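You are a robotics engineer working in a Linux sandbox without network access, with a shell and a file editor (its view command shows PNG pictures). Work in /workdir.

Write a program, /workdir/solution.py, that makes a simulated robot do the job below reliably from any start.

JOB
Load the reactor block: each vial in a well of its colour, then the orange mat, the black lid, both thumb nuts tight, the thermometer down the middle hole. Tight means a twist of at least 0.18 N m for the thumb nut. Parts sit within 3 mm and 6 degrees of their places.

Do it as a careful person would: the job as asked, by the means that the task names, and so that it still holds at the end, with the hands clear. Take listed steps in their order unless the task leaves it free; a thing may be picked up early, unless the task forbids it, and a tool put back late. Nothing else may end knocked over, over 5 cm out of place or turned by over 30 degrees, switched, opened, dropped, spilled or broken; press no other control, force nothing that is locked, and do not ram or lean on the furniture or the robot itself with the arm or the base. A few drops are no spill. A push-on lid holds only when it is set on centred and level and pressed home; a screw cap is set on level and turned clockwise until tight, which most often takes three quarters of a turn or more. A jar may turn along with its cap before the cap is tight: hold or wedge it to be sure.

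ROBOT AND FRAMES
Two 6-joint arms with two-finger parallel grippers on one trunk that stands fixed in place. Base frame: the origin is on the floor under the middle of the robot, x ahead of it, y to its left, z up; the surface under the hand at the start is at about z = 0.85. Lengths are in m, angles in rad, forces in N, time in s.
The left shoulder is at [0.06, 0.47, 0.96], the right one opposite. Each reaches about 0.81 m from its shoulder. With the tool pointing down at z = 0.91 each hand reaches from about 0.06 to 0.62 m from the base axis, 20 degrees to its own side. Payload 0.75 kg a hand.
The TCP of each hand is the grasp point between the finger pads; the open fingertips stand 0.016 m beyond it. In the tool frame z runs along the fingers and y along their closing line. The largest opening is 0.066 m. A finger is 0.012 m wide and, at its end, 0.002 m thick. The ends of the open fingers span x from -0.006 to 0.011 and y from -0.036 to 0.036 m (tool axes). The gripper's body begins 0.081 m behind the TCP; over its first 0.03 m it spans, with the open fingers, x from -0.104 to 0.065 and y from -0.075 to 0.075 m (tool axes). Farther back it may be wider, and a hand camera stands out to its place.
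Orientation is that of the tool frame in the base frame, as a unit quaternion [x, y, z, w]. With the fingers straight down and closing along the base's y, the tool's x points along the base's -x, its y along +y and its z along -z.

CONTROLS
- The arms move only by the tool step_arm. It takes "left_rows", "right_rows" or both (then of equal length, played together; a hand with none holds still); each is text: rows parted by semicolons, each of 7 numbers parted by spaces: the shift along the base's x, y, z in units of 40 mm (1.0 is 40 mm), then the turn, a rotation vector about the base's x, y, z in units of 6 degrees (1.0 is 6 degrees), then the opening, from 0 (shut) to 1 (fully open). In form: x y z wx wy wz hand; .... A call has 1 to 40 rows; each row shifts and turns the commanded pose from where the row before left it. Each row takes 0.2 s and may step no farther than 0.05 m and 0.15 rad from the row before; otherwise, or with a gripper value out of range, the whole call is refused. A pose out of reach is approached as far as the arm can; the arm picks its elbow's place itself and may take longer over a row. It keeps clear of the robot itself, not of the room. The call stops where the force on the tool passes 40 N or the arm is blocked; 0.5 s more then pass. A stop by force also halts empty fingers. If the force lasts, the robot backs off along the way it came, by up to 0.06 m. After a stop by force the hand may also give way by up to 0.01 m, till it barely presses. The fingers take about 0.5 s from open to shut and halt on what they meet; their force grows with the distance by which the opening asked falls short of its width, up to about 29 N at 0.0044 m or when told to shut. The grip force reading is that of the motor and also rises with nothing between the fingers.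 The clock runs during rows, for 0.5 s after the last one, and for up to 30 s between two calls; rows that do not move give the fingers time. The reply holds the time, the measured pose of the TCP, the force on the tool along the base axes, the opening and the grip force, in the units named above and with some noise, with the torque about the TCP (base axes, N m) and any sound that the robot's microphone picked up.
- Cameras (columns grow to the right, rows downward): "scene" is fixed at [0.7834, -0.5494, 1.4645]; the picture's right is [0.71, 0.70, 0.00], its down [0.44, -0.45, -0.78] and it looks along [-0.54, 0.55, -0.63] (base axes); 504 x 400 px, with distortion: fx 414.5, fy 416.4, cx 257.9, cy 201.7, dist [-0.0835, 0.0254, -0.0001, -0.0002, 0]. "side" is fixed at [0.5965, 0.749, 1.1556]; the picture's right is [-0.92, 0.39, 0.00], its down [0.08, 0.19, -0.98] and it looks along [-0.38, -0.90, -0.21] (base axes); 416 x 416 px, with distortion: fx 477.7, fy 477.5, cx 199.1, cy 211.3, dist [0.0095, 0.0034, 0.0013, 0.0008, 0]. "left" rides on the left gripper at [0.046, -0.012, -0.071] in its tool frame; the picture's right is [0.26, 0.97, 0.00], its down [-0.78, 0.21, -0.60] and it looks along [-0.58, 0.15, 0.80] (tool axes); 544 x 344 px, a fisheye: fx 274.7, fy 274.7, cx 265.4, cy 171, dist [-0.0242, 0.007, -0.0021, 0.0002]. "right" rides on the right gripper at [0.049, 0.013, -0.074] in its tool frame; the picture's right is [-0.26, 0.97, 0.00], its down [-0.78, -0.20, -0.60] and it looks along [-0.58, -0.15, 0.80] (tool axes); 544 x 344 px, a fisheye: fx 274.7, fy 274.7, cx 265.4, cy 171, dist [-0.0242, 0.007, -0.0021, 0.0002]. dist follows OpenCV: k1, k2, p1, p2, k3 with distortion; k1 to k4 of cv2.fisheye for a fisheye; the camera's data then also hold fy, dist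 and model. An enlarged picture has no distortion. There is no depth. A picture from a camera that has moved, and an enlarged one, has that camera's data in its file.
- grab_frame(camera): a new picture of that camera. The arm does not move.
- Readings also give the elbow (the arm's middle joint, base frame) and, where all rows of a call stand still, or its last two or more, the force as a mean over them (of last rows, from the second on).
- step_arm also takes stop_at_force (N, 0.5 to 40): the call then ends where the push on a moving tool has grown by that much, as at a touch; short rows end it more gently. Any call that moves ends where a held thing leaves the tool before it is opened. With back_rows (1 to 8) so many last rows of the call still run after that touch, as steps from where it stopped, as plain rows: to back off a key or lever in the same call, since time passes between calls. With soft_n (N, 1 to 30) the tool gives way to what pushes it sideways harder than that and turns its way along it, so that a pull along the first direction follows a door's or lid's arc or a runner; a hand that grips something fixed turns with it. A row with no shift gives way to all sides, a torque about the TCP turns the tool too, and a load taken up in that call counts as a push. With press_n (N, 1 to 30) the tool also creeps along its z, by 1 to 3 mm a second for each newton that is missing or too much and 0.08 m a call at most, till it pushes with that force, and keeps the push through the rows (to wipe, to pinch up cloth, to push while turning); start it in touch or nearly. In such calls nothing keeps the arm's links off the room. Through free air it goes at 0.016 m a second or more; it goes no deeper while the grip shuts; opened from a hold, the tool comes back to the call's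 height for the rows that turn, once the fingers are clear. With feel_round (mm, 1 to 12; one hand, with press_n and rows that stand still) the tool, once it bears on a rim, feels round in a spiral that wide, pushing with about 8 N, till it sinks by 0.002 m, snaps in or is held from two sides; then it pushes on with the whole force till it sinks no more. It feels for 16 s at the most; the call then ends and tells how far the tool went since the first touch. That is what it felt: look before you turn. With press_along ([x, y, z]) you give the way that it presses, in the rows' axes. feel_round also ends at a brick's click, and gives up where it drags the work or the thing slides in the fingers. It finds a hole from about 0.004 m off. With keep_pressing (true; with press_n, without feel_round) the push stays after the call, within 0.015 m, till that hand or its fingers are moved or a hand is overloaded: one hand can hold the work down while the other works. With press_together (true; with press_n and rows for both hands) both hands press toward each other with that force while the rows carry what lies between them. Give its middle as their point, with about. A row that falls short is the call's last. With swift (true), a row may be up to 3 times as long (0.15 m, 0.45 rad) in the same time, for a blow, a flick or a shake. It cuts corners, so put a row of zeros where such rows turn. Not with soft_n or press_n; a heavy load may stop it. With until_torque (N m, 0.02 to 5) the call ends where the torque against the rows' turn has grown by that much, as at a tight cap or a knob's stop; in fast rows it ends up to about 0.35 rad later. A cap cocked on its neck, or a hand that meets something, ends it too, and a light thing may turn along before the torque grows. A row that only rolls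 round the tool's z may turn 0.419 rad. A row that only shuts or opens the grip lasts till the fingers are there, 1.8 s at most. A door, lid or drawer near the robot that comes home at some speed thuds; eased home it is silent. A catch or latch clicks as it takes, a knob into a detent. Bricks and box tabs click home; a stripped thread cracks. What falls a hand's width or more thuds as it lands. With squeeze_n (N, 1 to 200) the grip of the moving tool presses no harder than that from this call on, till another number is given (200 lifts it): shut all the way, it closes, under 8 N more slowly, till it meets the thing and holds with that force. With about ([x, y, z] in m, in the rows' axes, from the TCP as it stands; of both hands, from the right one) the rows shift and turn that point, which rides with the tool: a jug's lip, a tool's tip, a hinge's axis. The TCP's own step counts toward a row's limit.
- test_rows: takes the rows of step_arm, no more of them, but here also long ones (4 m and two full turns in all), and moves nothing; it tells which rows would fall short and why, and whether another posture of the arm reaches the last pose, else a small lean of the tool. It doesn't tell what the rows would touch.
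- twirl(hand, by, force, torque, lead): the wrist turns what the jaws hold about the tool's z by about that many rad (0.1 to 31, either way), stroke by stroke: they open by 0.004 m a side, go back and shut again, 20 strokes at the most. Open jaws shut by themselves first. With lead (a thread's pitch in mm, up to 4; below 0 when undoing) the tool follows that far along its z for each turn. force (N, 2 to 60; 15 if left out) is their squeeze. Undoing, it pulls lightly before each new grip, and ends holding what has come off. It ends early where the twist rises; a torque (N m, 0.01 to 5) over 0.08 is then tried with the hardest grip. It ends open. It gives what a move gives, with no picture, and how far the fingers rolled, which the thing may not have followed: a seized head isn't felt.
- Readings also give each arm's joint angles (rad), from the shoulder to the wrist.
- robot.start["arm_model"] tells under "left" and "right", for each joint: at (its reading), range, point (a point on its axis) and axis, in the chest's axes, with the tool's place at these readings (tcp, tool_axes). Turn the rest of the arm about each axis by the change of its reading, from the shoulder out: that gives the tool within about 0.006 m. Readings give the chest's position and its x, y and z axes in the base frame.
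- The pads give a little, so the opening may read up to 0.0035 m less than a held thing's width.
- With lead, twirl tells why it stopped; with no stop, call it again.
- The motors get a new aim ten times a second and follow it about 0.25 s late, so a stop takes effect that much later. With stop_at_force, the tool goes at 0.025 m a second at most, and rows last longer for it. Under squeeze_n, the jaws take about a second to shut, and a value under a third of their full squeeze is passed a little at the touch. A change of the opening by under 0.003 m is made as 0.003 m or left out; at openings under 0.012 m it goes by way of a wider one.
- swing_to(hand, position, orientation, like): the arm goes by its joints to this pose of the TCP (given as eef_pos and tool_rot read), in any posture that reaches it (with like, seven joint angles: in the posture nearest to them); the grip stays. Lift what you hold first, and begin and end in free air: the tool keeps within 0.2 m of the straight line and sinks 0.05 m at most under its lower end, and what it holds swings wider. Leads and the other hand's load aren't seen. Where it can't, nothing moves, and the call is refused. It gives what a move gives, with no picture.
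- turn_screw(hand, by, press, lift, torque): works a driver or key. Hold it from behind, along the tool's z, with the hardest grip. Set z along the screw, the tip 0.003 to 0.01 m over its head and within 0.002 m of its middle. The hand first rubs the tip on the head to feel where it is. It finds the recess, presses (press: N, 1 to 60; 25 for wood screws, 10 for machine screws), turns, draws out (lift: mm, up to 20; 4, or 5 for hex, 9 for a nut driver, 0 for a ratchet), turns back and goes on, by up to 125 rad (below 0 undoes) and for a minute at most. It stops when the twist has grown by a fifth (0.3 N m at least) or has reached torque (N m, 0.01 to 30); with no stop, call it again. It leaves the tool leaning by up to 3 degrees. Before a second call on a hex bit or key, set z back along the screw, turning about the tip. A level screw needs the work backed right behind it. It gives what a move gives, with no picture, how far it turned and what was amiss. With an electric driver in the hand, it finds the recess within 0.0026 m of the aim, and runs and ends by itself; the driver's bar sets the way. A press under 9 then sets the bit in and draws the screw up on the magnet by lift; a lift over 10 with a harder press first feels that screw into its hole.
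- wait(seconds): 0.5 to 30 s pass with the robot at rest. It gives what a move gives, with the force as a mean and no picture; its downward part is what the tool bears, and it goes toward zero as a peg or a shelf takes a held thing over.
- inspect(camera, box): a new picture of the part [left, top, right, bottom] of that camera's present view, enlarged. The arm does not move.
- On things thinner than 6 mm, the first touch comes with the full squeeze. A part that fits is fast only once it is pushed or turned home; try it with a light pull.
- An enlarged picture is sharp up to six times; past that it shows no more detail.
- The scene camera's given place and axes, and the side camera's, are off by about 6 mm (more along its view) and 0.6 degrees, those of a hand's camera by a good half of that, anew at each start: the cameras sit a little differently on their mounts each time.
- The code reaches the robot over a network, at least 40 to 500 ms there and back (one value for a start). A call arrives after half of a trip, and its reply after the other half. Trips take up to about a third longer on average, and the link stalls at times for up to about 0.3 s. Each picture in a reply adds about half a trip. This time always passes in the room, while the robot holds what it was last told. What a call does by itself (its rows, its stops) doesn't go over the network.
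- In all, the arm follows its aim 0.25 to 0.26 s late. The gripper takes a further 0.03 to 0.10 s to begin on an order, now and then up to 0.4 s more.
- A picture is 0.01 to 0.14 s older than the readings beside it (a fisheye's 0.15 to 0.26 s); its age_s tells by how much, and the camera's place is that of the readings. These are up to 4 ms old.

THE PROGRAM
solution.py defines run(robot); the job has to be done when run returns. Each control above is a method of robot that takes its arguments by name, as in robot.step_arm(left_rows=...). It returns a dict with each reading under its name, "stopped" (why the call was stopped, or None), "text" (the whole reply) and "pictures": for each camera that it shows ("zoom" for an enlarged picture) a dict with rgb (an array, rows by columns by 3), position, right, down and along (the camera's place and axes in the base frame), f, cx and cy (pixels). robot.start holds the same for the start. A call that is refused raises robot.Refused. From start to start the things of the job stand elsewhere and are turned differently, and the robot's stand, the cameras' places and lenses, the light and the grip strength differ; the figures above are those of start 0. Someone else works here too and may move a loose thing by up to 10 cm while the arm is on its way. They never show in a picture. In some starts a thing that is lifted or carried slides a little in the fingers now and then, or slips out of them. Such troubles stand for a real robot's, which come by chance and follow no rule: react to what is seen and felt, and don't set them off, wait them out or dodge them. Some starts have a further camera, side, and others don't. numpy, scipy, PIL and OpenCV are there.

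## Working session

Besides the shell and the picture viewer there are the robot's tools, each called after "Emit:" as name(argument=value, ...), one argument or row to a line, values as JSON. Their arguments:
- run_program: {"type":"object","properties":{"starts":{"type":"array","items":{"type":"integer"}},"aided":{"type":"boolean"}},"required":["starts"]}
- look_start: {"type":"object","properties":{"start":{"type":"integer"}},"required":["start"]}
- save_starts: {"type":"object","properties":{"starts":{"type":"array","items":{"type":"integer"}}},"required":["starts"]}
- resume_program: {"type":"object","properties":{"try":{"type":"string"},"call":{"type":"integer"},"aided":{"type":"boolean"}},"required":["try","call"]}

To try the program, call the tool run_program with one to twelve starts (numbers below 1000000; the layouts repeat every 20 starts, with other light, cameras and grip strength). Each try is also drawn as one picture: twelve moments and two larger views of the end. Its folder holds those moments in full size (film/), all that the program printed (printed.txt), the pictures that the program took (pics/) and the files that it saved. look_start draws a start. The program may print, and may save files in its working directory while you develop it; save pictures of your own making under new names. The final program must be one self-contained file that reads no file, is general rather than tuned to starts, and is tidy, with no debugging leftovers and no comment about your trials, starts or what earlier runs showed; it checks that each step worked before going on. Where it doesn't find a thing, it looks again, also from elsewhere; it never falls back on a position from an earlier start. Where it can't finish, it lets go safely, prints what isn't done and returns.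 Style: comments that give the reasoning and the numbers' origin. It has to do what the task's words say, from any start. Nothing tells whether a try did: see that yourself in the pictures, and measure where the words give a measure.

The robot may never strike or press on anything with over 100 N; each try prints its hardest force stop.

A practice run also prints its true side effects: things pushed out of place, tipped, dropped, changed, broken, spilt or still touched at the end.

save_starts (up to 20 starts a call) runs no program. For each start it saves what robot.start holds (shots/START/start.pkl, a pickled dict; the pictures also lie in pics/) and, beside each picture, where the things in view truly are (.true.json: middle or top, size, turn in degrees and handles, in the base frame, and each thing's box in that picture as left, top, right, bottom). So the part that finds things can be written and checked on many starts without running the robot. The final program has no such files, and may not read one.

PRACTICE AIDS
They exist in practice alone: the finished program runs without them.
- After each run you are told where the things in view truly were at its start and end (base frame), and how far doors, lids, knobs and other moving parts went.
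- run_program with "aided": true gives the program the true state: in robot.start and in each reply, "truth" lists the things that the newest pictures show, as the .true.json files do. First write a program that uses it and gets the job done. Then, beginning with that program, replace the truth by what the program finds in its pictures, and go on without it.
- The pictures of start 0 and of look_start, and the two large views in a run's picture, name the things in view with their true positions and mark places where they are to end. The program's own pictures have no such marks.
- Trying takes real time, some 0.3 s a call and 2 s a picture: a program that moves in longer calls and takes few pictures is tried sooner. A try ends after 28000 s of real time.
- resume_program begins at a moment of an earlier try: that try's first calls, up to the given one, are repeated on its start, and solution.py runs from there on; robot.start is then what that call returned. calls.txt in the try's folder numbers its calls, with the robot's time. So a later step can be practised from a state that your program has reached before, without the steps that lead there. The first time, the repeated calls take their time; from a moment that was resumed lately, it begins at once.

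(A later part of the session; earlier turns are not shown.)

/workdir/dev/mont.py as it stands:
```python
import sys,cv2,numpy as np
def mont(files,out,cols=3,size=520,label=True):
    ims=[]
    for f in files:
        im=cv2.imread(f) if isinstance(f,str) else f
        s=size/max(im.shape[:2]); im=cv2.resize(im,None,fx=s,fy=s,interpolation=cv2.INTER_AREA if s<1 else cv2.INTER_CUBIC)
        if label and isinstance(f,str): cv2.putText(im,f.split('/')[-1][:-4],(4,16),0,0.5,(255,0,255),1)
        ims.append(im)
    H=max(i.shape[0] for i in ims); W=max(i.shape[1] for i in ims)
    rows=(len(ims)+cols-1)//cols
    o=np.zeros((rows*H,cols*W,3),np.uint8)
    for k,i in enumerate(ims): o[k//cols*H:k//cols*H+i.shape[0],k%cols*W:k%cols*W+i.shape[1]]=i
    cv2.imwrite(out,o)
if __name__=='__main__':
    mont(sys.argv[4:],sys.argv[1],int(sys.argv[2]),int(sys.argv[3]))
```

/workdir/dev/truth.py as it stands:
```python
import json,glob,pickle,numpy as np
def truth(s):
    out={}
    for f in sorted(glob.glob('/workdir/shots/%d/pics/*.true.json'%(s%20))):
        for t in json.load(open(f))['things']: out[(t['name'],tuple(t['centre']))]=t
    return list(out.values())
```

```bash
cd /workdir; cat src/p4_things.py
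```

```text
# ---------------------------------------------------------------- the things
# All sizes were measured in enlarged pictures. A loose thing's origin is the middle of its
# underside, with z up as it is to sit on the block. A thing is lifted clear by its `rise` and let
# go its `drop` over its seat. If it sticks within its `slack` of there, it slides home once it is free.

COLOURS = ("red", "yellow", "green", "blue", "purple")
BLOCK_TOP, RACK_TOP, HOLE_FLOOR, BAR_TOP = 0.8843, 0.868, 0.854, 0.86
STUD_TOP = 0.933
# Heights of the undersides on the block: each part lies on the one before it.
WELL_FLOOR, MAT_SEAT, LID_SEAT, NUT_SEAT = 0.858, 0.903, 0.908, 0.918
# How fits search: for small things from a pose that may be stale, for what may have been pushed, and for long things.
SEARCH = dict(span=7 * MM, reaches=(1.5 * MM, MM, 0.6 * MM))
WIDE_SEARCH = dict(span=11 * MM, reaches=(1.5 * MM, MM, 0.6 * MM))
LONG_SEARCH = dict(reaches=(6 * MM, 3 * MM, 1.5 * MM, 0.7 * MM))


def prism(T, half_length, half_width, top, radius=0.0):
    """An obstacle: a rounded rectangle about T's origin that stands up to the height `top`."""
    return [T[0, 3], T[1, 3], np.arctan2(T[1, 0], T[0, 0]), half_length, half_width, radius, top]


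def gap(points, prisms):
    """How far each point is from the nearest prism. Heights are surer than places, and count double."""
    x, y, heading, half_length, half_width, radius, top = np.transpose(prisms)
    d = ((points[..., :2] @ [1, 1j])[..., None] - x - 1j * y) * np.exp(-1j * heading)
    a, b = abs(d.real) - half_length, abs(d.imag) - half_width
    aside = np.hypot(a.clip(0), b.clip(0)) + np.maximum(a, b).clip(None, 0) - radius
    return np.maximum(aside, 2 * (points[..., 2:] - top)).min(-1)


def box_outline(eye, half_length, half_width, height, feature):
    """The silhouette of a box seen from above: its lower edges where the eye sees a side, else the upper."""
    edges = []
    for out, along, half, span in ((X, Y, half_length, half_width), (Y, X, half_width, half_length)):
        for sign in (-1, 1):
            middle = sign * half * out + (0 if sign * eye @ out > half else height) * Z
            edges.append(segment(middle - span * along, middle + span * along, sign * out, int(span / (3 * MM))))
    return np.vstack(edges), feature


class Block(Grid):
    pitch, height, lengthwise = 30 * MM, BLOCK_TOP, Y
    radius, inside, feature = 12.6 * MM, 9.4 * MM, staticmethod(vividness)  # the coloured rings
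    faintest = 0.05  # they are thin, and pale in bright light
    studs = np.array([[-89 * MM, 0, 0], [89 * MM, 0, 0]])
    colours = None

    def outline(self, eye):
        if self.colours is None:
            return super().outline(eye)
        return [(circle(self.radius, 0, mark[:2]), tint(colour)) for mark, colour in zip(self.marks, self.colours)]

    def read_colours(self, pictures):
        """Notes the colour of each well's ring."""
        rings = carry(self.pose, [circle(11 * MM, 0, mark[:2])[:, :3] for mark in self.marks])
        votes = sum(np.array([(tint(c)(p.sample(p.project(rings))) * p.shows(rings)).sum(1) for c in COLOURS]) for p in pictures)
        self.colours = [COLOURS[k] for k in votes.argmax(0)]

    def prisms(self):
        return [prism(self.pose, 104 * MM, 29 * MM, BLOCK_TOP),
                *(prism(self.pose @ pose(stud), 0, 0, STUD_TOP, 4 * MM) for stud in self.studs)]


def stud_outline(eye):
    """An M6 stud, about the middle of its chamfered tip."""
    far = circle(3 * MM, -MM)
    return [(np.vstack([flanks(eye, 3 * MM, NUT_SEAT - STUD_TOP, -MM, 7), far[far[:, 6:8] @ eye[:2] < 0], circle(2.1 * MM, count=16)]), None)]


def hole_outline(eye, top=0.0):
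    """The middle hole of the mat or the lid: its chamfer and its bore."""
    return [(np.vstack([circle(3.65 * MM, top, count=16), circle(2.7 * MM, top - MM, count=16)]), None)]


class Rack(Grid):
    pitch, height, lengthwise = 42 * MM, RACK_TOP, X
    radius, inside, feature = 7.55 * MM, 0, staticmethod(darkness)  # the holes
    faintest = 0.14
    tube = np.array([84 * MM, 63 * MM, 0])  # holds the thermometer; two short pegs stand in line with it

    def prisms(self):
        return [prism(self.pose @ pose(21.5 * MM * Y), 104 * MM, 61.5 * MM, RACK_TOP),
                prism(self.pose @ pose(self.tube), 0, 0, 0.925, 6 * MM),
                *(prism(self.pose @ pose(self.tube * [k, 1, 0]), 0, 0, RACK_TOP + 10 * MM, 3 * MM) for k in (-1, 0))]


class Round:
    """A thing made of cylinders (radius, from, to), pinched across its axis at `grip_height`."""
    spins = turns(Z, np.arange(0, 360, 15) * DEG)
    spin_doubt = 0.01 * DEG  # its turn about its axis neither shows nor matters
    search = SEARCH
    leads = np.zeros((1, 3))  # what has to meet a hole or a stud
    leans = np.arange(-170, 181, 10) * DEG  # of the hand against its axis
    drop = 0
    pose = None

    def __init__(self):
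        self.parts = np.array([np.vstack([circle(r, z, count=12)[:, :3] for z in ends]) for r, *ends in self.solids])
        self.hull = np.vstack(self.parts)
        self.width = 2 * max(r for r, _, _ in self.solids)
        self.length, self.opening = self.solids[-1][2], self.width + 11 * MM
        self.grasps = np.array([tool_pose(self.grip_height * Z, 0, lean) @ pose(-PAD) for lean in self.leans])
        # The camera sees the pads 28 degrees off the tool's axis. A thing seen end-on doesn't show how it tilts.
        self.awkward = 20 * (1 - abs(np.sin(self.leans + 28 * DEG)) / np.sin(28 * DEG)).clip(0)

    def seated_outline(self, eye):
        return self.outline(eye)

    def doubt_at(self, T, aside=3 * MM, heading=4 * DEG):
        """How far off it may be where it rests, in its own axes. What it rests on fixes its height and tilt."""
        if abs(T[2, 2]) > 0.7:
            return np.array([aside, aside, 1.5 * MM, DEG, DEG, self.spin_doubt])
        return np.array([1.5 * MM, aside, aside, heading, 2 * DEG, self.spin_doubt])

    def lying_poses(self, spot, half_turns):
        """Poses on its side, 30 degrees apart, with its middle over a spot."""
        headings = np.arange(0, 180 * half_turns, 30) * DEG
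        return [axis_pose(spot + self.width / 2 * Z, [np.cos(h), np.sin(h), 0]) @ pose(-self.middle) for h in headings]

    def right_way(self, T, pictures):
        return T

    def prisms(self):
        axis = self.pose[:3, 2]
        lying, out = norm(axis[:2]), []
        for r, low, high in self.solids:
            T = pose(carry(self.pose, (low + high) / 2 * Z), np.arctan2(axis[1], axis[0]) * Z)
            half = (high - low) / 2
            out.append(prism(T, half * lying, r * lying, T[2, 3] + half * abs(axis[2]) + r * lying, r * abs(axis[2])))
        return out


def body(thing, above=0.0):
    """Points round the part of a thing that stands over this height."""
    return np.maximum(carry(thing.pose, thing.hull), [-9, -9, above])


def axis_pose(at, axis):
    """The pose of a round thing with its z along `axis` and its y level."""
    axis = unit(np.asarray(axis, float))
    heading = np.arctan2(axis[1], axis[0])
    return pose(at, heading * Z) @ pose(turn=np.arccos(axis[2]) * Y)


class Vial(Round):
    solids = [(7.5 * MM, 0, 45 * MM)]
    grip_height, rise, slack, squeeze = 37 * MM, 40 * MM, 15 * MM, 20
    label = (7.7 * MM, 13.5 * MM, 41.5 * MM)
    middle = 27.5 * MM * Z  # of the label

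    def __init__(self, colour):
        super().__init__()
        self.colour, self.name = colour, colour + " vial"

    def outline(self, eye):
        r, low, high = self.label
        curves = flanks(eye, r, low + MM, high - MM), near_arc(eye, r, low, -1), near_arc(eye, r, high, 1)
        return [(np.vstack(curves), tint(self.colour))]

    def seated_outline(self, eye):
        """In a well, only the label's upper edge stands out from the ring of the same colour."""
        return [(near_arc(eye, self.label[0], self.label[2], 1, 60), tint(self.colour))]

    def resting_poses(self, spot):
        return [pose(spot), *self.lying_poses(spot, 1)]

    def right_way(self, T, pictures):
        """A lying label looks the same from both ends. At the base, 13 mm of glinting glass stand beyond it."""
        if T[2, 2] > 0.5:
            return T
        glass, other = MM * np.mgrid[0:1, -5:5:21j, 0:9:37j].reshape(3, -1).T, T @ pose(2 * self.middle, np.pi * Y)
        glints = [sum(np.sum(p.sample(p.project(points), roughness(p.rgb)) * p.shows(points)) for p in pictures)
                  for points in (carry(T, glass), carry(other, glass))]
        note("glints", np.round(glints))  # DEV
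        return T if glints[0] > glints[1] else other


class Nut(Round):
    name = "thumb nut"
    solids = [(7.7 * MM, 0, 5 * MM), (13.4 * MM, 5 * MM, 16 * MM)]
    grip_height, rise, slack, squeeze = 9 * MM, 30 * MM, 7 * MM, 30
    drop = -2 * MM  # it is pressed lightly onto the thread
    middle = 10 * MM * Z  # of the head

    def outline(self, eye):
        rim, collar, low, high = 13.05 * MM, 7.7 * MM, 4.8 * MM, 16 * MM
        steep = abs(unit(eye - 8 * MM * Z)[2])
        curves = [(flanks(eye, rim, low, high, int(2 + 10 * (1 - steep**2))), None)]
        if eye[2] > high:
            curves += [(circle(rim, high, count=36), None), (near_arc(eye, rim, low, -1), None)]
        elif eye[2] < 0:
            curves += [(circle(rim, low, count=36), None), (near_arc(eye, rim, high, 1), None), (circle(collar), None)]
        else:
            curves += [(np.vstack([near_arc(eye, rim, low, -1), near_arc(eye, rim, high, 1), near_arc(eye, collar, 0, -1)]), None)]
        if steep > 0.4:
            curves.append((circle(3.3 * MM, high * (eye[2] > 0), count=16), None))
        return curves

    def resting_poses(self, spot):
        return [pose(spot), pose(spot + self.length * Z, np.pi * X), *self.lying_poses(spot, 2)]


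class Thermometer(Round):
    name = "thermometer"
    stem = 55 * MM
    solids = [(2 * MM, 0, stem), (13.5 * MM, stem, 69 * MM)]
    grip_height, rise, slack, squeeze = 63 * MM, 64 * MM, 8 * MM, 30
    leans = np.arange(-60, 61, 5) * DEG  # it can't be set down on its way, so one arm has to reach far
    drop = 8 * MM  # a leaning hand would meet the lid
    drawn = False  # out of its tube, the stem shows

    def seated_outline(self, eye):
        head = np.vstack([flanks(eye, 13.5 * MM, 57 * MM, 66 * MM, 6), near_arc(eye, 13.5 * MM, 55.5 * MM, -1)])
        dial = circle(12.15 * MM, 69 * MM, count=36) if eye[2] > 80 * MM else near_arc(eye, 12.15 * MM, 69 * MM, -1)
        return [(head, None), (dial, lightness)]

    def outline(self, eye):
        hidden = 12 * MM * max(eye[2] - self.stem, 0) / max(norm(eye[:2]) - 13.5 * MM, MM)  # by the head
        if not self.drawn or hidden > 48 * MM:
            return self.seated_outline(eye)
        stem = np.vstack([flanks(eye, 2 * MM, 2 * MM, 53 * MM - hidden, 10), near_arc(eye, 2 * MM, 0, -1, 20)])
        return [*self.seated_outline(eye), (stem, None)]


class Plate:
    """The mat or the lid: a hole for each stud and one in the middle. It is pinched across its
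    width, at or near the middle, with the tips `bite` over its underside."""
    spins = turns(Z, [0, np.pi])
    length, width, opening = 208 * MM, 58 * MM, FULL_OPENING
    rise, slack, drop = 42 * MM, 5 * MM, 0
    spin_doubt = 2 * DEG
    search, leads = LONG_SEARCH, Block.studs
    pose = None

    def __init__(self, name, seat, thickness, feature, bites, squeeze):
        self.name, self.seat, self.thickness, self.feature, self.squeeze = name, seat, thickness, feature, squeeze
        self.hull = np.array(list(itertools.product(np.linspace(-104, 104, 17) * MM, (-29 * MM, 29 * MM), (0, thickness))))
        self.parts = self.hull[None]
        choices = list(itertools.product(bites, (0, 15, 30), (0, -2, 2), range(0, 51, 5)))
        self.grasps = np.array([tool_pose([-back * MM, aside * MM, bite + 2 * MM], 0, lean * DEG) @ pose(-PAD)
                                for bite, back, aside, lean in choices])
        self.awkward = np.array([(bite != bites[0]) + back / 20 + abs(aside) for bite, back, aside, _ in choices])

    def outline(self, eye):
        bores = np.vstack([circle(3.45 * MM, self.thickness - MM, lead[:2], 16) for lead in self.leads])
        return [box_outline(eye, 104 * MM, 29 * MM, self.thickness, self.feature), (bores, None), *hole_outline(eye, self.thickness)]

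    seated_outline = outline

    def doubt_at(self, T):
        return np.array([3 * MM, 3 * MM, MM, 0.5 * DEG, 0.5 * DEG, self.spin_doubt])

    def prisms(self):
        return [prism(self.pose, 104 * MM, 29 * MM, carry(self.pose, self.hull)[:, 2].max())]
```

```bash
cd /workdir; (OMP_NUM_THREADS=1 timeout 560 python3 dev/replay.py 024_start404 024_start400 2>&1 | tail -5) ; cat dev/lib.py; cat dev/tail.py
```

```text
024_start404 150 1302 1303
024_start400 120 1604 1605
import sys,os,pickle,glob,types,time
sys.path[:0]=['/workdir','/workdir/dev']
import numpy as np,cv2
from mont import mont
from truth import truth
np.set_printoptions(precision=2,suppress=True,linewidth=200)
def load(extra=()):
    S=types.ModuleType('solution'); sys.modules['solution']=S
    for f in sorted(glob.glob('/workdir/src/p*.py'))+list(extra): exec(compile(open(f).read(),f,'exec'),S.__dict__)
    S.note=lambda *a:print(*a); S.change=lambda A,B:" ".join("%.1f"%v for v in (B[:3,3]-A[:3,3])*1e3)+" / "+" ".join("%.1f"%v for v in S.turn_between(A,B)/S.DEG)
    return S
def log(run):
    d='/workdir/runs/'+run; L=pickle.load(open(d+'/log.pkl','rb'))
    F=sorted((f for f in glob.glob(d+'/pics/*.png') if '/000_' not in f),key=lambda f:int(os.path.basename(f).split('_')[0]))
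    F=iter(F[max(0,len(F)-sum(len(r['pictures']) for n,k,r in L[1:])):])
    last={}
    for n,k,r in L:
        last.update({a:b for a,b in r.items() if a.startswith(('left_','right_'))}); r.update(last)
    for i,(n,k,r) in enumerate(L):
        for c,p in r['pictures'].items():
            f='%s/pics/000_%s.png'%(d,c) if i==0 else next(F,'')
            p['file']=f
            if os.path.exists(f): p['rgb']=cv2.imread(f)[...,::-1].copy()
    return L
def pictures(S,run):
    L=log(run); rob=types.SimpleNamespace(start=L[0][2]); arms={h:S.Arm(rob,h) for h in('left','right')}; out=[]
    for i,(n,k,r) in enumerate(L):
        if 'left_eef_pos' in r:
            for a in arms.values(): a.reply=r
        for c,p in r['pictures'].items():
            h=k.get('camera',c)
            if h in arms: P=S.Picture(arms[h],p); P.i=i; out.append(P)
    return arms,out
def bgr(P): return np.ascontiguousarray(np.clip(P if isinstance(P,np.ndarray) else P.rgb,0,255).astype(np.uint8)[...,::-1])
def dots(im,uv,col=(255,0,255),s=1,r=1):
    for u in np.reshape(uv,(-1,2)):
        if np.all(np.abs(u)<5000): cv2.circle(im,tuple(int(v) for v in np.round(((u+.5)*s-.5)*8)),int(r*8),col,-1,cv2.LINE_AA,3)
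    return im
def calibrated(S,run):
    arms,P=pictures(S,run); C=pickle.load(open('/workdir/runs/%s/cal.pkl'%run,'rb'))
    arms['right'].errors,arms['left'].errors=C['err']; P=[p for p in P if p.i>0]
    for p in P: p.locate()
    return arms,P,C
def to_cal(S,C):
    T={t['name']:np.array(t['centre']) for t in C['truth']}
    return S.level_pose(np.array([T['reactor block'],T['thermometer']-[.084,.063,0]]),np.array([C['G'][0][:2,3],C['G'][1][:2,3]]),0)
def commands(S,L,h):
    """per step_arm call of arm h: (index, commanded joint path, read joints, reply)"""
    a=S.Arm(types.SimpleNamespace(start=L[0][2]),h); T=S.tool_pose(L[0][2][h+'_eef_pos'],0); out=[]
    for i,(n,k,r) in enumerate(L):
        if h+'_rows' in k:
            path=[]
            for row in k[h+'_rows'].split(';'):
                v=np.array(row.split(),float); p=T[:3,3]+v[:3]*.04; T=S.pose(turn=v[3:6]*6*S.DEG)@T; T[:3,3]=p; path.append(a.solve(T))
            a.reply=r; out.append((i,np.array(path),a.solve(a.read_pose()),r))
    return out
def restored(S,run,cp):
    """pictures of a run with the calibration of its checkpoint"""
    st=pickle.load(open('/workdir/runs/%s/cp_%s.pkl'%(run,cp),'rb')); arms,P=pictures(S,run)
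    arms['right'].errors,arms['left'].errors=[a['errors'] for a in st['arms']]; P=[p for p in P if p.i>0]
    for p in P: p.locate()
    return st,{p.i:p for p in P}
def drawn(S,p,*items):
    im=bgr(p)
    for (outline,T),col in zip(items,[(255,0,255),(0,255,0),(255,255,0),(0,255,255)]):
        for c,f in outline(S.carry(S.inverse(T),p.eye)):
            if len(c): dots(im,p.project(S.carry(T,c[:,:3])),col,1,1.2)
    return im

def resumed(S,run,base,cp):
    """pictures {call: Picture} of a run (resumed from run `base`), with the calibration of checkpoint cp of `run`"""
    st=pickle.load(open('/workdir/runs/%s/cp_%s.pkl'%(run,cp),'rb')); L=log(run); L0=log(base) if base!=run else L
    off=int(open('/workdir/runs/%s/base.txt'%run).read()) if os.path.exists('/workdir/runs/%s/base.txt'%run) else 0
    arms={h:S.Arm(types.SimpleNamespace(start=L0[0][2]),h) for h in('right','left')}; P={}
    for a,d in zip(arms.values(),st['arms']): a.errors=d['errors']
    class Lazy(dict):
        def __missing__(s,c):
            n,k,r=L[c-off]; a=arms[k['camera']]; a.reply=r; return S.Picture(a,list(r['pictures'].values())[0])
    return st,Lazy(),[i+off for i,(n,k,r) in enumerate(L) if i and r['pictures']]

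def survey(S,run):
    """a Job with the cached calibration of a run, and its survey pictures"""
    arms,P=pictures(S,run); W=[p for p in P if p.lens is not None and p.i>0][:20]; C=pickle.load(open('/workdir/dev/cache/%s.pkl'%run,'rb'))
    arms['right'].errors,arms['left'].errors=C['err']
    for p in W: p.locate()
    job=S.Job.__new__(S.Job); S.Bench.__init__(job,[arms['right'],arms['left']]); job.block.pose,job.rack.pose=C['G']; job.block.colours=C['colours']
    return job,W
def true_poses(S,job,start):
    TT=truth(start); D={t['name']:np.array(t['centre']) for t in TT}; out=[]
    W=S.level_pose(np.array([D['reactor block'],D['thermometer']-[.084,.063,0]]),np.array([job.block.pose[:2,3],job.rack.pose[:2,3]]),0)
    for t in TT: out.append(({'seal mat':'orange mat','reactor lid':'black lid'}.get(t['name'],t['name']),S.carry(W,np.array(t['centre'])),t['yaw']+np.degrees(np.arctan2(W[1,0],W[0,0])),t.get('tilt',0),t['size']))
    return out
def fits(run): return pickle.load(open('/workdir/dev/cache2/%s.pkl'%run,'rb'))
def pic(S,r):
    import zlib
    p=S.Picture.__new__(S.Picture); p.rgb=cv2.GaussianBlur(cv2.imread(r['file'])[...,::-1]/r['bench'],(0,0),.6); p.lens=None
    for k in('f','middle','camera','tool','opening','q'): setattr(p,k,r[k])
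    p.eye=p.camera[:3,3]; p.open=np.unpackbits(np.frombuffer(zlib.decompress(r['open']),np.uint8))[:np.prod(r['shape'])].reshape(r['shape']).astype(np.float32)
    return p
def bench_of(S,r):
    b=S.Job.__new__(S.Job); S.Bench.__init__(b,[]); b.block.pose,b.rack.pose,b.block.colours=r['block'],r['rack'],r['colours']
    for t,T in zip(b.things,r['poses']): t.pose=T
    b.placed=[b.things[k] for k in r['placed']]; b.thermometer.drawn=r['drawn']; return b
def outline_of(S,r):
    b=bench_of(S,r)
    if r['thing'] is None: return b.block.outline if r['name']=='block' else getattr(S,r['name'])
    t=b.things[r['thing']]; return t.seated_outline if r['who']=='confirm' else t.outline
def show(S,r,T=None,size=None):
    p=pic(S,r); o=outline_of(S,r); im=drawn(S,p,(o,r['guess']),(o,r['T'] if T is None else T))
    e=cv2.Canny(np.uint8(p.open*255),50,100)>0; im[e]=(0,255,255)
    cv2.putText(im,'%s %d %s %s %.2f'%(r['file'].split('/')[-3][-3:],r['call'],r['who'],r['name'],r['support']),(4,20),0,.7,(0,0,255),2)
    return im if size is None else cv2.resize(im,(size,size),interpolation=cv2.INTER_AREA)
def sheet(ims,cols=4,size=480,out='/workdir/v/a.png'):
    ims=[cv2.resize(i,(size,int(size*i.shape[0]/i.shape[1])),interpolation=cv2.INTER_AREA) for i in ims]; h=max(i.shape[0] for i in ims)
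    ims=[np.pad(i,((0,h-i.shape[0]),(0,0),(0,0))) for i in ims]; ims+=[0*ims[0]]*(-len(ims)%cols)
    cv2.imwrite(out,np.vstack([np.hstack(ims[k:k+cols]) for k in range(0,len(ims),cols)]))


# ======== dev harness (not part of the final program) ========
import pickle as _pickle, time as _time, traceback as _tb, sys as _sys, types as _types, io as _io
_SPY=[None]
def note(*a):
    s=_SPY[0]
    with open('notes.txt','a') as f: print('%d %d'%(s.base+len(s.log)-1,s.now),*a,file=f)
def change(A,B):
    return ' '.join('%.1f'%v for v in (B[:3,3]-A[:3,3])*1e3)+' / '+' '.join('%.1f'%v for v in turn_between(A,B)/DEG)
def seen(name):
    return [(*t['centre'],round(t['yaw']),t.get('tilt')) for t in (_SPY[0].log[-1][2].get('truth') or []) if t['name']==name]
class Spy:
    def __init__(s, robot):
        s._r = robot; s.Refused = robot.Refused; s.start = robot.start; s.log = [('start', {}, s._strip(robot.start))]; s.base=0; s.now=0
    def _strip(s, r):
        r = dict(r); r['pictures'] = {k: {a: b for a, b in p.items() if a != 'rgb'} for k, p in r.get('pictures', {}).items()}; return r
    def __getattr__(s, name):
        f = getattr(s._r, name)
        def call(**k):
            t = _time.time(); r = f(**k); e = s._strip(r); e['real'] = _time.time() - t; s.log.append((name, k, e)); s.now=r.get('time',s.now); return r
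        return call
    def save(s): _pickle.dump(s.log, open('log.pkl', 'wb'))
def state_of(job):
    for a in job.arms:
        if not hasattr(a,'shot0'): a.shot0=_SPY[0].log[0][2]['pictures'][a.side]
    arms=[{k:(job.things.index(v) if k=='load' and v else v) for k,v in vars(a).items() if k not in('robot','first_picture')} for a in job.arms]
    for a in arms: a['reply']=_SPY[0]._strip(a['reply'])
    return dict(arms=arms,poses=[t.pose for t in job.things],block=job.block.pose,colours=job.block.colours,rack=job.rack.pose,supports=job.bars,
        placed=[job.things.index(t) for t in job.placed],tours=job.tours,tight=[job.things.index(t) for t in getattr(job,'tight',[])],working=job.arms.index(job.working),call=_SPY[0].base+len(_SPY[0].log)-1,extra=getattr(job,'extra',None))
def checkpoint(job,name):
    st=state_of(job); _pickle.dump(st,open('cp_%s.pkl'%name,'wb')); note('CHECKPOINT',name)
def reply_key(r): return np.r_[r['left_eef_pos'],r['right_eef_pos']] if 'left_eef_pos' in r else np.tile(list(r['pictures'].values())[0]['position'],2)
def restore(robot,st=None):
    if st is None: st=min(STATES,key=lambda s:np.abs(s['key']-reply_key(robot.start)).sum())
    arms=[Arm.__new__(Arm) for _ in range(2)]; job=Job.__new__(Job); Bench.__init__(job,arms); job.calibrated=True; job.tours=st.get('tours',1); job.tight=[job.things[k] for k in st.get('tight',[])]
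    for a,d in zip(arms,st['arms']):
        vars(a).update(d); a.robot=robot
        if 'first_shot' in d: a.shot0=d['first_shot']
        a.first_picture=Picture.__new__(Picture); sh=a.shot0
        vars(a.first_picture).update(f=sh['f'],middle=np.array([sh['cx'],sh['cy']]),lens=sh['dist'],open=np.ones((344,544)),rgb=np.zeros((344,544,3),np.float32),arm=a)
        if 'bench_colour' not in d: a.bench_colour=np.float32([1.07,1.03,.9])
        if a.load is not None: a.load=job.things[a.load]
    for t,T in zip(job.things,st['poses']): t.pose=T
    job.block.pose,job.block.colours,job.rack.pose,job.bars=st['block'],st['colours'],st['rack'],st['supports']
    job.placed=[job.things[k] for k in sorted(st['placed'])]; job.working=arms[st['working']]; job.extra=st['extra']
    if _SPY[0]: _SPY[0].base=st['call']; open('base.txt','w').write(str(st['call']))
    return job
_run = run
def run(robot):
    spy = _SPY[0] = Spy(robot)
    try: _run(spy)
    except Exception: note(_tb.format_exc()); print(_tb.format_exc()[-300:])
    finally: spy.save()
```

```bash
cd /workdir; cat src/p1_arm.py
```

```text
"""Loads the reactor block: vials, mat, lid, thumb nuts, thermometer."""
import copy
import itertools

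import cv2
import numpy as np
from scipy import ndimage
from scipy.optimize import least_squares

MM = 0.001
DEG = np.pi / 180
X, Y, Z = np.eye(3)


class Trouble(Exception):
    """A step did not work out; the message says what was seen or felt."""


# ---------------------------------------------------------------- poses (4 x 4 matrices)

def pose(at=(0, 0, 0), turn=(0, 0, 0)):
    T = np.eye(4)
    T[:3, :3] = cv2.Rodrigues(np.array(turn, float))[0]
    T[:3, 3] = at
    return T


def turns(axis, angles):
    """A pose for each angle, turned that far about the unit axis."""
    K, angles = np.zeros((4, 4)), np.asarray(angles, float)[..., None, None]
    K[:3, :3] = np.cross(np.eye(3), axis)
    return np.eye(4) + np.sin(angles) * K + (1 - np.cos(angles)) * (K @ K)


def inverse(T):
    return np.linalg.inv(T)


def carry(T, points):
    return np.asarray(points) @ T[:3, :3].T + T[:3, 3]


def shifted(T, by):
    return pose(by) @ T


def unit(v):
    return v / np.maximum(np.linalg.norm(v, axis=-1, keepdims=True), 1e-12)


def norm(v):
    return np.linalg.norm(v, axis=-1)


def turn_between(A, B):
    """The rotation vector, in base axes, that takes pose A's axes to B's."""
    return cv2.Rodrigues(B[:3, :3] @ A[:3, :3].T)[0].ravel()


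def between(A, B, share):
    T = pose(turn=share * turn_between(A, B)) @ A
    T[:3, 3] = A[:3, 3] + share * (B[:3, 3] - A[:3, 3])
    return T


def tool_pose(at, heading, lean=0.0, roll=0.0):
    """Fingers down, the camera looking toward `heading`; `lean` swings the tips that way."""
    return pose(at, heading * Z) @ pose(turn=roll * X) @ pose(turn=(np.pi - lean) * Y)


def from_quaternion(at, q):
    sine = norm(np.array(q[:3]))
    return pose(at, 2 * np.arctan2(sine, q[3]) * unit(np.array(q[:3])))


# ---------------------------------------------------------------- the arm

# Links as robot.start["arm_model"] gives them: upper arm with a 60 mm crank, forearm, hand.
AXES = (Z, Y, Y, Z, Y, Z)
LINKS = ((0, 0, 0), (0.0595, 0, 0.3), (0, 0, 0.2), (0, 0, 0.1), (0, 0, 0.105), (0, 0, 0.0947))
HAND_LENGTH = 0.1997
# Its joint ranges less a margin; the elbow also keeps 20 degrees off the stretched pose.
JOINT_LOW = np.array([-2.9, -1.7, 0.5, -2.6, 0.25, -2.95])
JOINT_HIGH = np.array([2.9, 1.17, 2.9, 2.6, 2.13, 2.95])
# Rough link masses (kg) and their places: they only shape the sag, whose size is calibrated.
MASSES = ((0, (0, 0, 0)), (0.8, (0.03, 0, 0.15)), (0.35, (0, 0, 0.1)), (0.4, (0, 0, 0.05)),
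          (0.15, (0, 0, 0.1)), (0.6, (-0.02, 0, 0.005)))
# Expected size of the arm's errors: 6 joint zeros (rad), sag of joints 2 to 5 (rad per N m),
# the stand's shift and tilt, the camera's shift and turn on its mount.
ERROR_SIZE = np.r_[[2 * DEG] * 6, 0.2 * DEG, 0.3 * DEG, 0.5 * DEG, 0.5 * DEG,
                   [2 * MM] * 3, [0.4 * DEG] * 2, [6 * MM] * 3, [0.4 * DEG] * 3]
FULL_OPENING = 66 * MM
TIP = 16 * MM  # the fingertips, beyond the TCP
PAD = np.array([3 * MM, 0, TIP - 2 * MM])  # the fingers slope inward, so they pinch here, with their tips
BENCH = 0.85
SAFE_HEIGHT = 0.96  # 2 cm over the tallest part, the thermometer in its tube


def finger_points(opening):
    """Points over each finger, in tool axes. They were measured in side views: the rows give
    a height over the tip, x of the back and front, y of the inner and outer face."""
    cuts = MM * np.array([[0, -1.7, 8.3, 0, 1.6], [45, -18, 17, 4.5, 22.4], [62, -27, 28, 6.2, 28], [72, -25, 25, 7.2, 28]])
    up = np.arange(0, 73, 4) * MM
    back, front, inner, outer = (np.interp(up, cuts[:, 0], column) for column in cuts[:, 1:].T)
    finger = np.concatenate([np.c_[x, opening / 2 + y, TIP - up] for x in np.linspace(back, front, 4) for y in (inner, outer)])
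    return np.array([finger, finger * [1, -1, 1]])


def hand_points(opening):
    """The fingers and the underside of the gripper's body: the rail with the camera, and the nose."""
    rail, nose = np.mgrid[-31:66:8, -78:79:13, -72:-71], np.mgrid[-104:-31:12, -52:53:13, -81:-80]
    return np.vstack([*finger_points(opening), MM * rail.reshape(3, -1).T, MM * nose.reshape(3, -1).T])


class Arm:
    """One arm. Poses are true ones: the readings corrected by the calibrated errors."""

    def __init__(self, robot, side):
        start = robot.start
        self.robot, self.side = robot, side
        self.shoulder = np.add(start["arm_model"][side]["point"][1], start["chest position"])
        self.errors = np.zeros(len(ERROR_SIZE))
        self.reply = start
        self.mount = inverse(self.read_pose()) @ camera_pose(start["pictures"][side])
        self.bench_colour = bench_colour(start["pictures"][side]["rgb"])
        self.first_picture = Picture(self, start["pictures"][side])
        self.q = self.solve(self.read_pose())
        self.aim = self.solve(tool_pose(start[side + "_eef_pos"], 0))
        self.opening = FULL_OPENING
        self.load = self.held = self.origin = None  # what it holds, its pose in the tool's axes, where it was
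        self.keep_off = []  # obstacles that stand above SAFE_HEIGHT

    def read(self, name):
        return np.array(self.reply[f"{self.side}_{name}"])

    def read_pose(self):
        return from_quaternion(self.read("eef_pos"), self.read("tool_rot"))

    def chain(self, q):
        """The frame of each joint, then the tool's."""
        frames, T = [], pose(self.shoulder)
        for axis, angle, link in zip(AXES, q, LINKS):
            T = T @ pose(turn=axis * angle)
            frames.append(T)
            T = T @ pose(link)
        return frames + [T]

    def solve(self, T):
        """Joint angles, elbow up, for poses of the ideal arm; NaN where it is too far."""
        d = T[..., :3, 3] - HAND_LENGTH * T[..., :3, 2] - self.shoulder
        upper, fore, span = np.hypot(0.0595, 0.3), 0.3, norm(d)
        span = np.where((span < upper + fore) & (span > 0.05), span, np.nan)
        line = np.arctan2(norm(d[..., :2]), d[..., 2])
        q1 = np.arctan2(d[..., 1], d[..., 0])
        q2 = line - np.arccos((upper**2 + span**2 - fore**2) / (2 * upper * span)) - np.arctan2(0.0595, 0.3)
        pitch = line + np.arccos((fore**2 + span**2 - upper**2) / (2 * fore * span))
        W = turns(Y, -pitch) @ turns(Z, -q1) @ T
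        return np.stack([q1, q2, pitch - q2, np.arctan2(W[..., 1, 2], W[..., 0, 2]),
                         np.arccos(np.clip(W[..., 2, 2], -1, 1)), np.arctan2(W[..., 2, 1], -W[..., 2, 0])], -1)

    def torques(self, q):
        """What the links' weight puts on each joint, N m."""
        frames = np.array(self.chain(q)[:6])
        mass = np.array([m for m, _ in MASSES])
        moment = mass[:, None] * [carry(F, c) for F, (_, c) in zip(frames, MASSES)]
        lever = np.cumsum(moment[::-1], 0)[::-1] - np.cumsum(mass[::-1])[::-1, None] * frames[:, :3, 3]
        axes = np.einsum("kij,kj->ki", frames[:, :3, :3], AXES)
        return 9.81 * (lever[:, 0] * axes[:, 1] - lever[:, 1] * axes[:, 0])

    def sag(self, q, errors):
        """True minus read joint angles: wrong zeros, and flex under load."""
        return errors[:6] + np.r_[0, errors[6:10], 0] * self.torques(q)

    def dead_band(self, q):
        """Half the change of command that friction swallows when a joint reverses (rad, measured)."""
        return 0.003 + 0.0015 * abs(self.torques(q))

    def stand(self, errors):
        return pose(self.shoulder + errors[10:13], [*errors[13:15], 0]) @ pose(-self.shoulder)

    def tool_at(self, q, errors=None):
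        errors = self.errors if errors is None else errors
        return self.stand(errors) @ self.chain(q + self.sag(q, errors))[-1]

    def camera_in_tool(self, errors=None):
        errors = self.errors if errors is None else errors
        return shifted(self.mount, errors[15:18]) @ pose(turn=errors[18:21])

    @property
    def tool(self):
        return self.tool_at(self.q)

    def joints_for(self, T):
        """The joint readings at which the tool truly has pose T."""
        true = self.solve(inverse(self.stand(self.errors)) @ T)
        if np.isnan(true).any():
            raise Trouble("a place is out of reach")
        return true - self.sag(true - self.errors[:6], self.errors)

    def room(self, T):
        """How far (rad) the joints stay within their ranges at these poses; below 0 if they don't."""
        q = self.solve(inverse(self.stand(self.errors)) @ T) - self.errors[:6]
        margins = np.minimum(q - JOINT_LOW, JOINT_HIGH - q) * [1, 1, 0.6, 1, 1, 1]  # a straight elbow wobbles
        return np.nan_to_num(margins.min(-1), nan=-1)

    def bearing(self, point):
        return np.arctan2(point[1] - self.shoulder[1], point[0] - self.shoulder[0])

    # ---- moving

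    def send(self, aims, **options):
        """Commands a list of joint angles, one to a row, and reads where the arm has got to."""
        poses = [self.chain(q)[-1] for q in [self.aim, *aims]]
        rows, longest = [], 2.94 if options.get("swift") else 0.98  # a row may take 0.05 m and 0.15 rad, or thrice that
        for A, B in zip(poses, poses[1:]):
            step, turn = B[:3, 3] - A[:3, 3], turn_between(A, B)
            parts = int(max(norm(step) / 0.05, norm(turn) / 0.15) / longest) + 1
            row = [*step / parts / 0.04, *turn / parts / (6 * DEG), self.opening / FULL_OPENING]
            rows += [" ".join(f"{v:.5f}" for v in row)] * parts
        for first in range(0, len(rows), 40):
            self.reply = self.robot.step_arm(**{self.side + "_rows": ";".join(rows[first:first + 40])}, **options)
            if self.reply["stopped"]:
                self.take_up()
                if "stop_at_force" in options or "until_torque" in options:
                    return
                raise Trouble(f"the {self.side} arm stopped: {self.reply['stopped']}")
        self.aim, self.q = aims[-1], self.solve(self.read_pose())

    def take_up(self):
        """After a move that the robot ended by itself, the command is taken to lie where it stands."""
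        q = self.solve(self.read_pose())
        self.aim, self.q = self.aim + q - self.q, q

    def follow(self, path, **options):
        """Moves through joint angles. Each joint's command leads by its dead band, and ends
        in the middle of that band, where the joint does not creep."""
        bias, band = self.aim - self.q, self.dead_band(path[-1])
        aims, lead, last = [], np.zeros(6), self.q
        for q in path:
            moves = abs(q - last) > 0.6e-3
            lead = np.where(moves, np.sign(q - last) * band, lead)
            last = np.where(moves, q, last)
            aims.append(last + bias + lead)
        self.send(aims + [aims[-1]] * 2 + [last + bias], **options)

    def rest(self):
        """Waits till the joints stand still; near full stretch they go on for seconds."""
        for _ in range(8):
            before = self.q
            self.send([self.aim])
            if abs(self.q - before).max() < 1.5e-3:
                break

    def straight(self, T, step):
        """The joint angles along the tool's straight way to T, `step` apart."""
        A = self.tool
        rows = int(max(norm(T[:3, 3] - A[:3, 3]) / step, norm(turn_between(A, T)) / 0.12)) + 1
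        return [self.joints_for(between(A, T, k / rows)) for k in range(1, rows + 1)]

    def line(self, T, step=25 * MM):
        self.follow(self.straight(T, step))

    def lowest(self, T):
        """The height of the lowest point of the fingers and their load at pose T."""
        points = finger_points(self.opening).reshape(-1, 3)
        if self.load:
            points = np.vstack([points, carry(self.held, self.load.hull)])
        return carry(T, points)[:, 2].min()

    def over(self, T):
        """T raised to a safe height, with the tips swung outward if the arm is too short for that."""
        at = T[:3, 3]
        for lean in np.arange(0, 50, 4) * DEG:
            high = pose(at, lean * np.cross(unit((at - self.shoulder) * [1, 1, 0]), Z)) @ shifted(T, -at)
            high = shifted(high, max(SAFE_HEIGHT - self.lowest(high), 0) * Z)
            if self.room(high) > 0:
                return high
        raise Trouble("a place is out of reach")

    def swing(self, T):
        """Goes to T over everything on the bench: up, across by the joints (which never leaves
        their ranges), and down."""
        if self.lowest(self.tool) < SAFE_HEIGHT - 5 * MM:
            self.line(self.over(self.tool))
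        high = self.over(T)
        goal = self.joints_for(high)
        rows = int(max(abs(goal - self.q) / [0.07, 0.07, 0.09, 0.12, 0.12, 0.13])) + 1
        path = np.linspace(self.q, goal, rows + 1)[1:]
        for q in path:  # where that way sags, the shoulder lifts; where it bulges toward tall things, the hand draws back
            tool = self.tool_at(q)
            q[1] -= max(SAFE_HEIGHT - self.lowest(tool), 0) / norm((tool[:3, 3] - self.shoulder)[:2])
            while self.keep_off and gap(carry(tool := self.tool_at(q), hand_points(self.opening)), self.keep_off).min() < 12 * MM:
                if self.room(tool := shifted(tool, -4 * MM * X)) < -0.1:
                    break
                q[:] = self.joints_for(tool)
        self.follow(path)
        if high[2, 3] > T[2, 3] + MM:
            self.line(T)

    def sunk(self, points, height):
        """The joint angles at which the shoulder alone has brought points of the tool to a height."""
        q = self.q.copy()
        for _ in range(2):
            here = carry(self.tool_at(q), points).mean(0)
            q[1] += (here[2] - height) / norm((here - self.shoulder)[:2])
        return q

    def level(self, points):
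        return carry(self.tool, points)[:, 2].mean()

    def sink(self, points, height, path=None):
        """Brings points of the tool down to a height: along a path, or else by the shoulder alone,
        which keeps the aim best (to 0.3 mm). The joints are soft, about 1 N a millimetre, so what is
        in the way just leaves the tool short, even after a further nudge. Gives by how much."""
        def by_shoulder(to):
            q = self.sunk(points, to)
            return np.linspace(self.q, q, int(abs(q[1] - self.q[1]) / 0.008) + 2)[1:]

        bias = self.aim - self.q
        self.follow(by_shoulder(height) if path is None else path)
        tries = 2 if self.level(points) < height + 5 * MM else 1  # so little may be the joints' friction alone
        while tries and (before := self.level(points)) > height + 2 * MM:
            self.follow(by_shoulder(max(height, before - 4 * MM)))
            note("  nudge", round((before - height) * 1e3, 1), round((self.level(points) - height) * 1e3, 1))  # DEV
            tries -= self.level(points) > before - MM
        short = self.level(points) - height
        if short > 2.5 * MM:  # stop pressing
            self.send([self.q + bias])
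        return short

    def slide_down(self, T, points):
        """Goes straight down to T, a centimetre at a time, unless something holds the tool up. Gives the way left."""
        way = self.level(points) - carry(T, points)[:, 2].mean()
        for height in np.linspace(way, 0, int(abs(way) / (10 * MM)) + 2)[1:]:
            stage = shifted(T, height * Z)
            short = self.sink(points, carry(stage, points)[:, 2].mean(), self.straight(stage, 4 * MM))
            note("  slide", round(height * 1e3), round(short * 1e3, 1), change(stage, self.tool))  # DEV
            if short > 4 * MM:
                break
        return height + short

    def take_aim(self, T, points, hover, within):
        """Goes to `hover` over pose T, to where the shoulder alone will bring points of the tool
        to their places in that pose. Each order lands about 0.6 mm off, and the big joints stick
        too much for small steps. So the wrist swings out and back, always from the same side,
        till it is on aim."""
        goal = carry(T, points)
        height, wrist = goal[:, 2].mean(), np.eye(6)[3:]
        over = self.joints_for(T)
        over[1] -= hover / norm((goal.mean(0) - self.shoulder)[:2])
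        self.line(self.tool_at(over), 12 * MM)
        for attempt in range(12):
            if self.level(points) < height + hover - 4 * MM:  # near full stretch the hand may land that low
                self.follow([self.sunk(points, height + hover)])
            q = self.sunk(points, height)
            here = carry(self.tool_at(q), points)
            miss = (goal - here)[:, :2]
            note("  aim", attempt, (miss * 1e3).round(1).tolist(), round((carry(self.tool, points)[:, 2].mean() - height) * 1e3, 1), "q3", self.q[2].round(2))  # DEV
            if norm(miss).max() < within * (1 + attempt / 8):
                return
            if norm(miss).max() > 3.5 * MM or abs(self.q - over)[3:].max() > 0.04:
                self.line(self.tool_at(over))
                continue
            slope = np.array([(carry(self.tool_at(q + 1e-3 * joint), points) - here)[:, :2].ravel() for joint in wrist]).T / 1e-3
            step = np.linalg.solve(slope.T @ slope + 1e-4 * np.eye(3), slope.T @ miss.ravel())
            back = self.q + (0.7 if attempt else 1) * step @ wrist  # part of a later miss is chance
            self.follow([back + 0.008 * wrist.sum(0)] * 2 + [back])

    def grip(self, opening, rows=2, **options):
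        self.opening = opening
        self.send([self.aim] * rows, **options)

    def grips(self, thing):
        return abs(self.read("gripper_width") + 1.5 * MM - thing.width) < 3.5 * MM  # the pads give up to 3.5 mm

    def would_show(self, T, points):
        """Which of these points the camera would show at tool pose T, past the fingers and their load."""
        picture = copy.copy(self.first_picture)
        picture.q, picture.opening = self.joints_for(T), self.load.width
        picture.locate()
        return picture.without(*carry(T @ self.held, self.load.parts)).shows(points)

    def look(self, points=None):
        """A picture from the hand's camera: all its view, or enlarged to these points."""
        self.rest()
        if points is None:
            return Picture(self, self.robot.grab_frame(camera=self.side)["pictures"][self.side])
        size = np.array(self.first_picture.open.shape[::-1])
        uv = self.first_picture.project(points, self.tool @ self.camera_in_tool()).clip(0, size)
        half = np.clip(np.ptp(uv, axis=0).max() / 2 + 15, 45, size.min() / 2)
        middle = np.clip((uv.min(0) + uv.max(0)) / 2, half, size - half)
        box = [int(v) for v in (*middle - half, *middle + half)]
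        return Picture(self, self.robot.inspect(camera=self.side, box=box)["pictures"]["zoom"])


def camera_pose(shot):
    T = np.eye(4)
    T[:3] = np.c_[shot["right"], shot["down"], shot["along"], shot["position"]]
    U, _, V = np.linalg.svd(T[:3, :3])
    T[:3, :3] = U @ V
    return T
```

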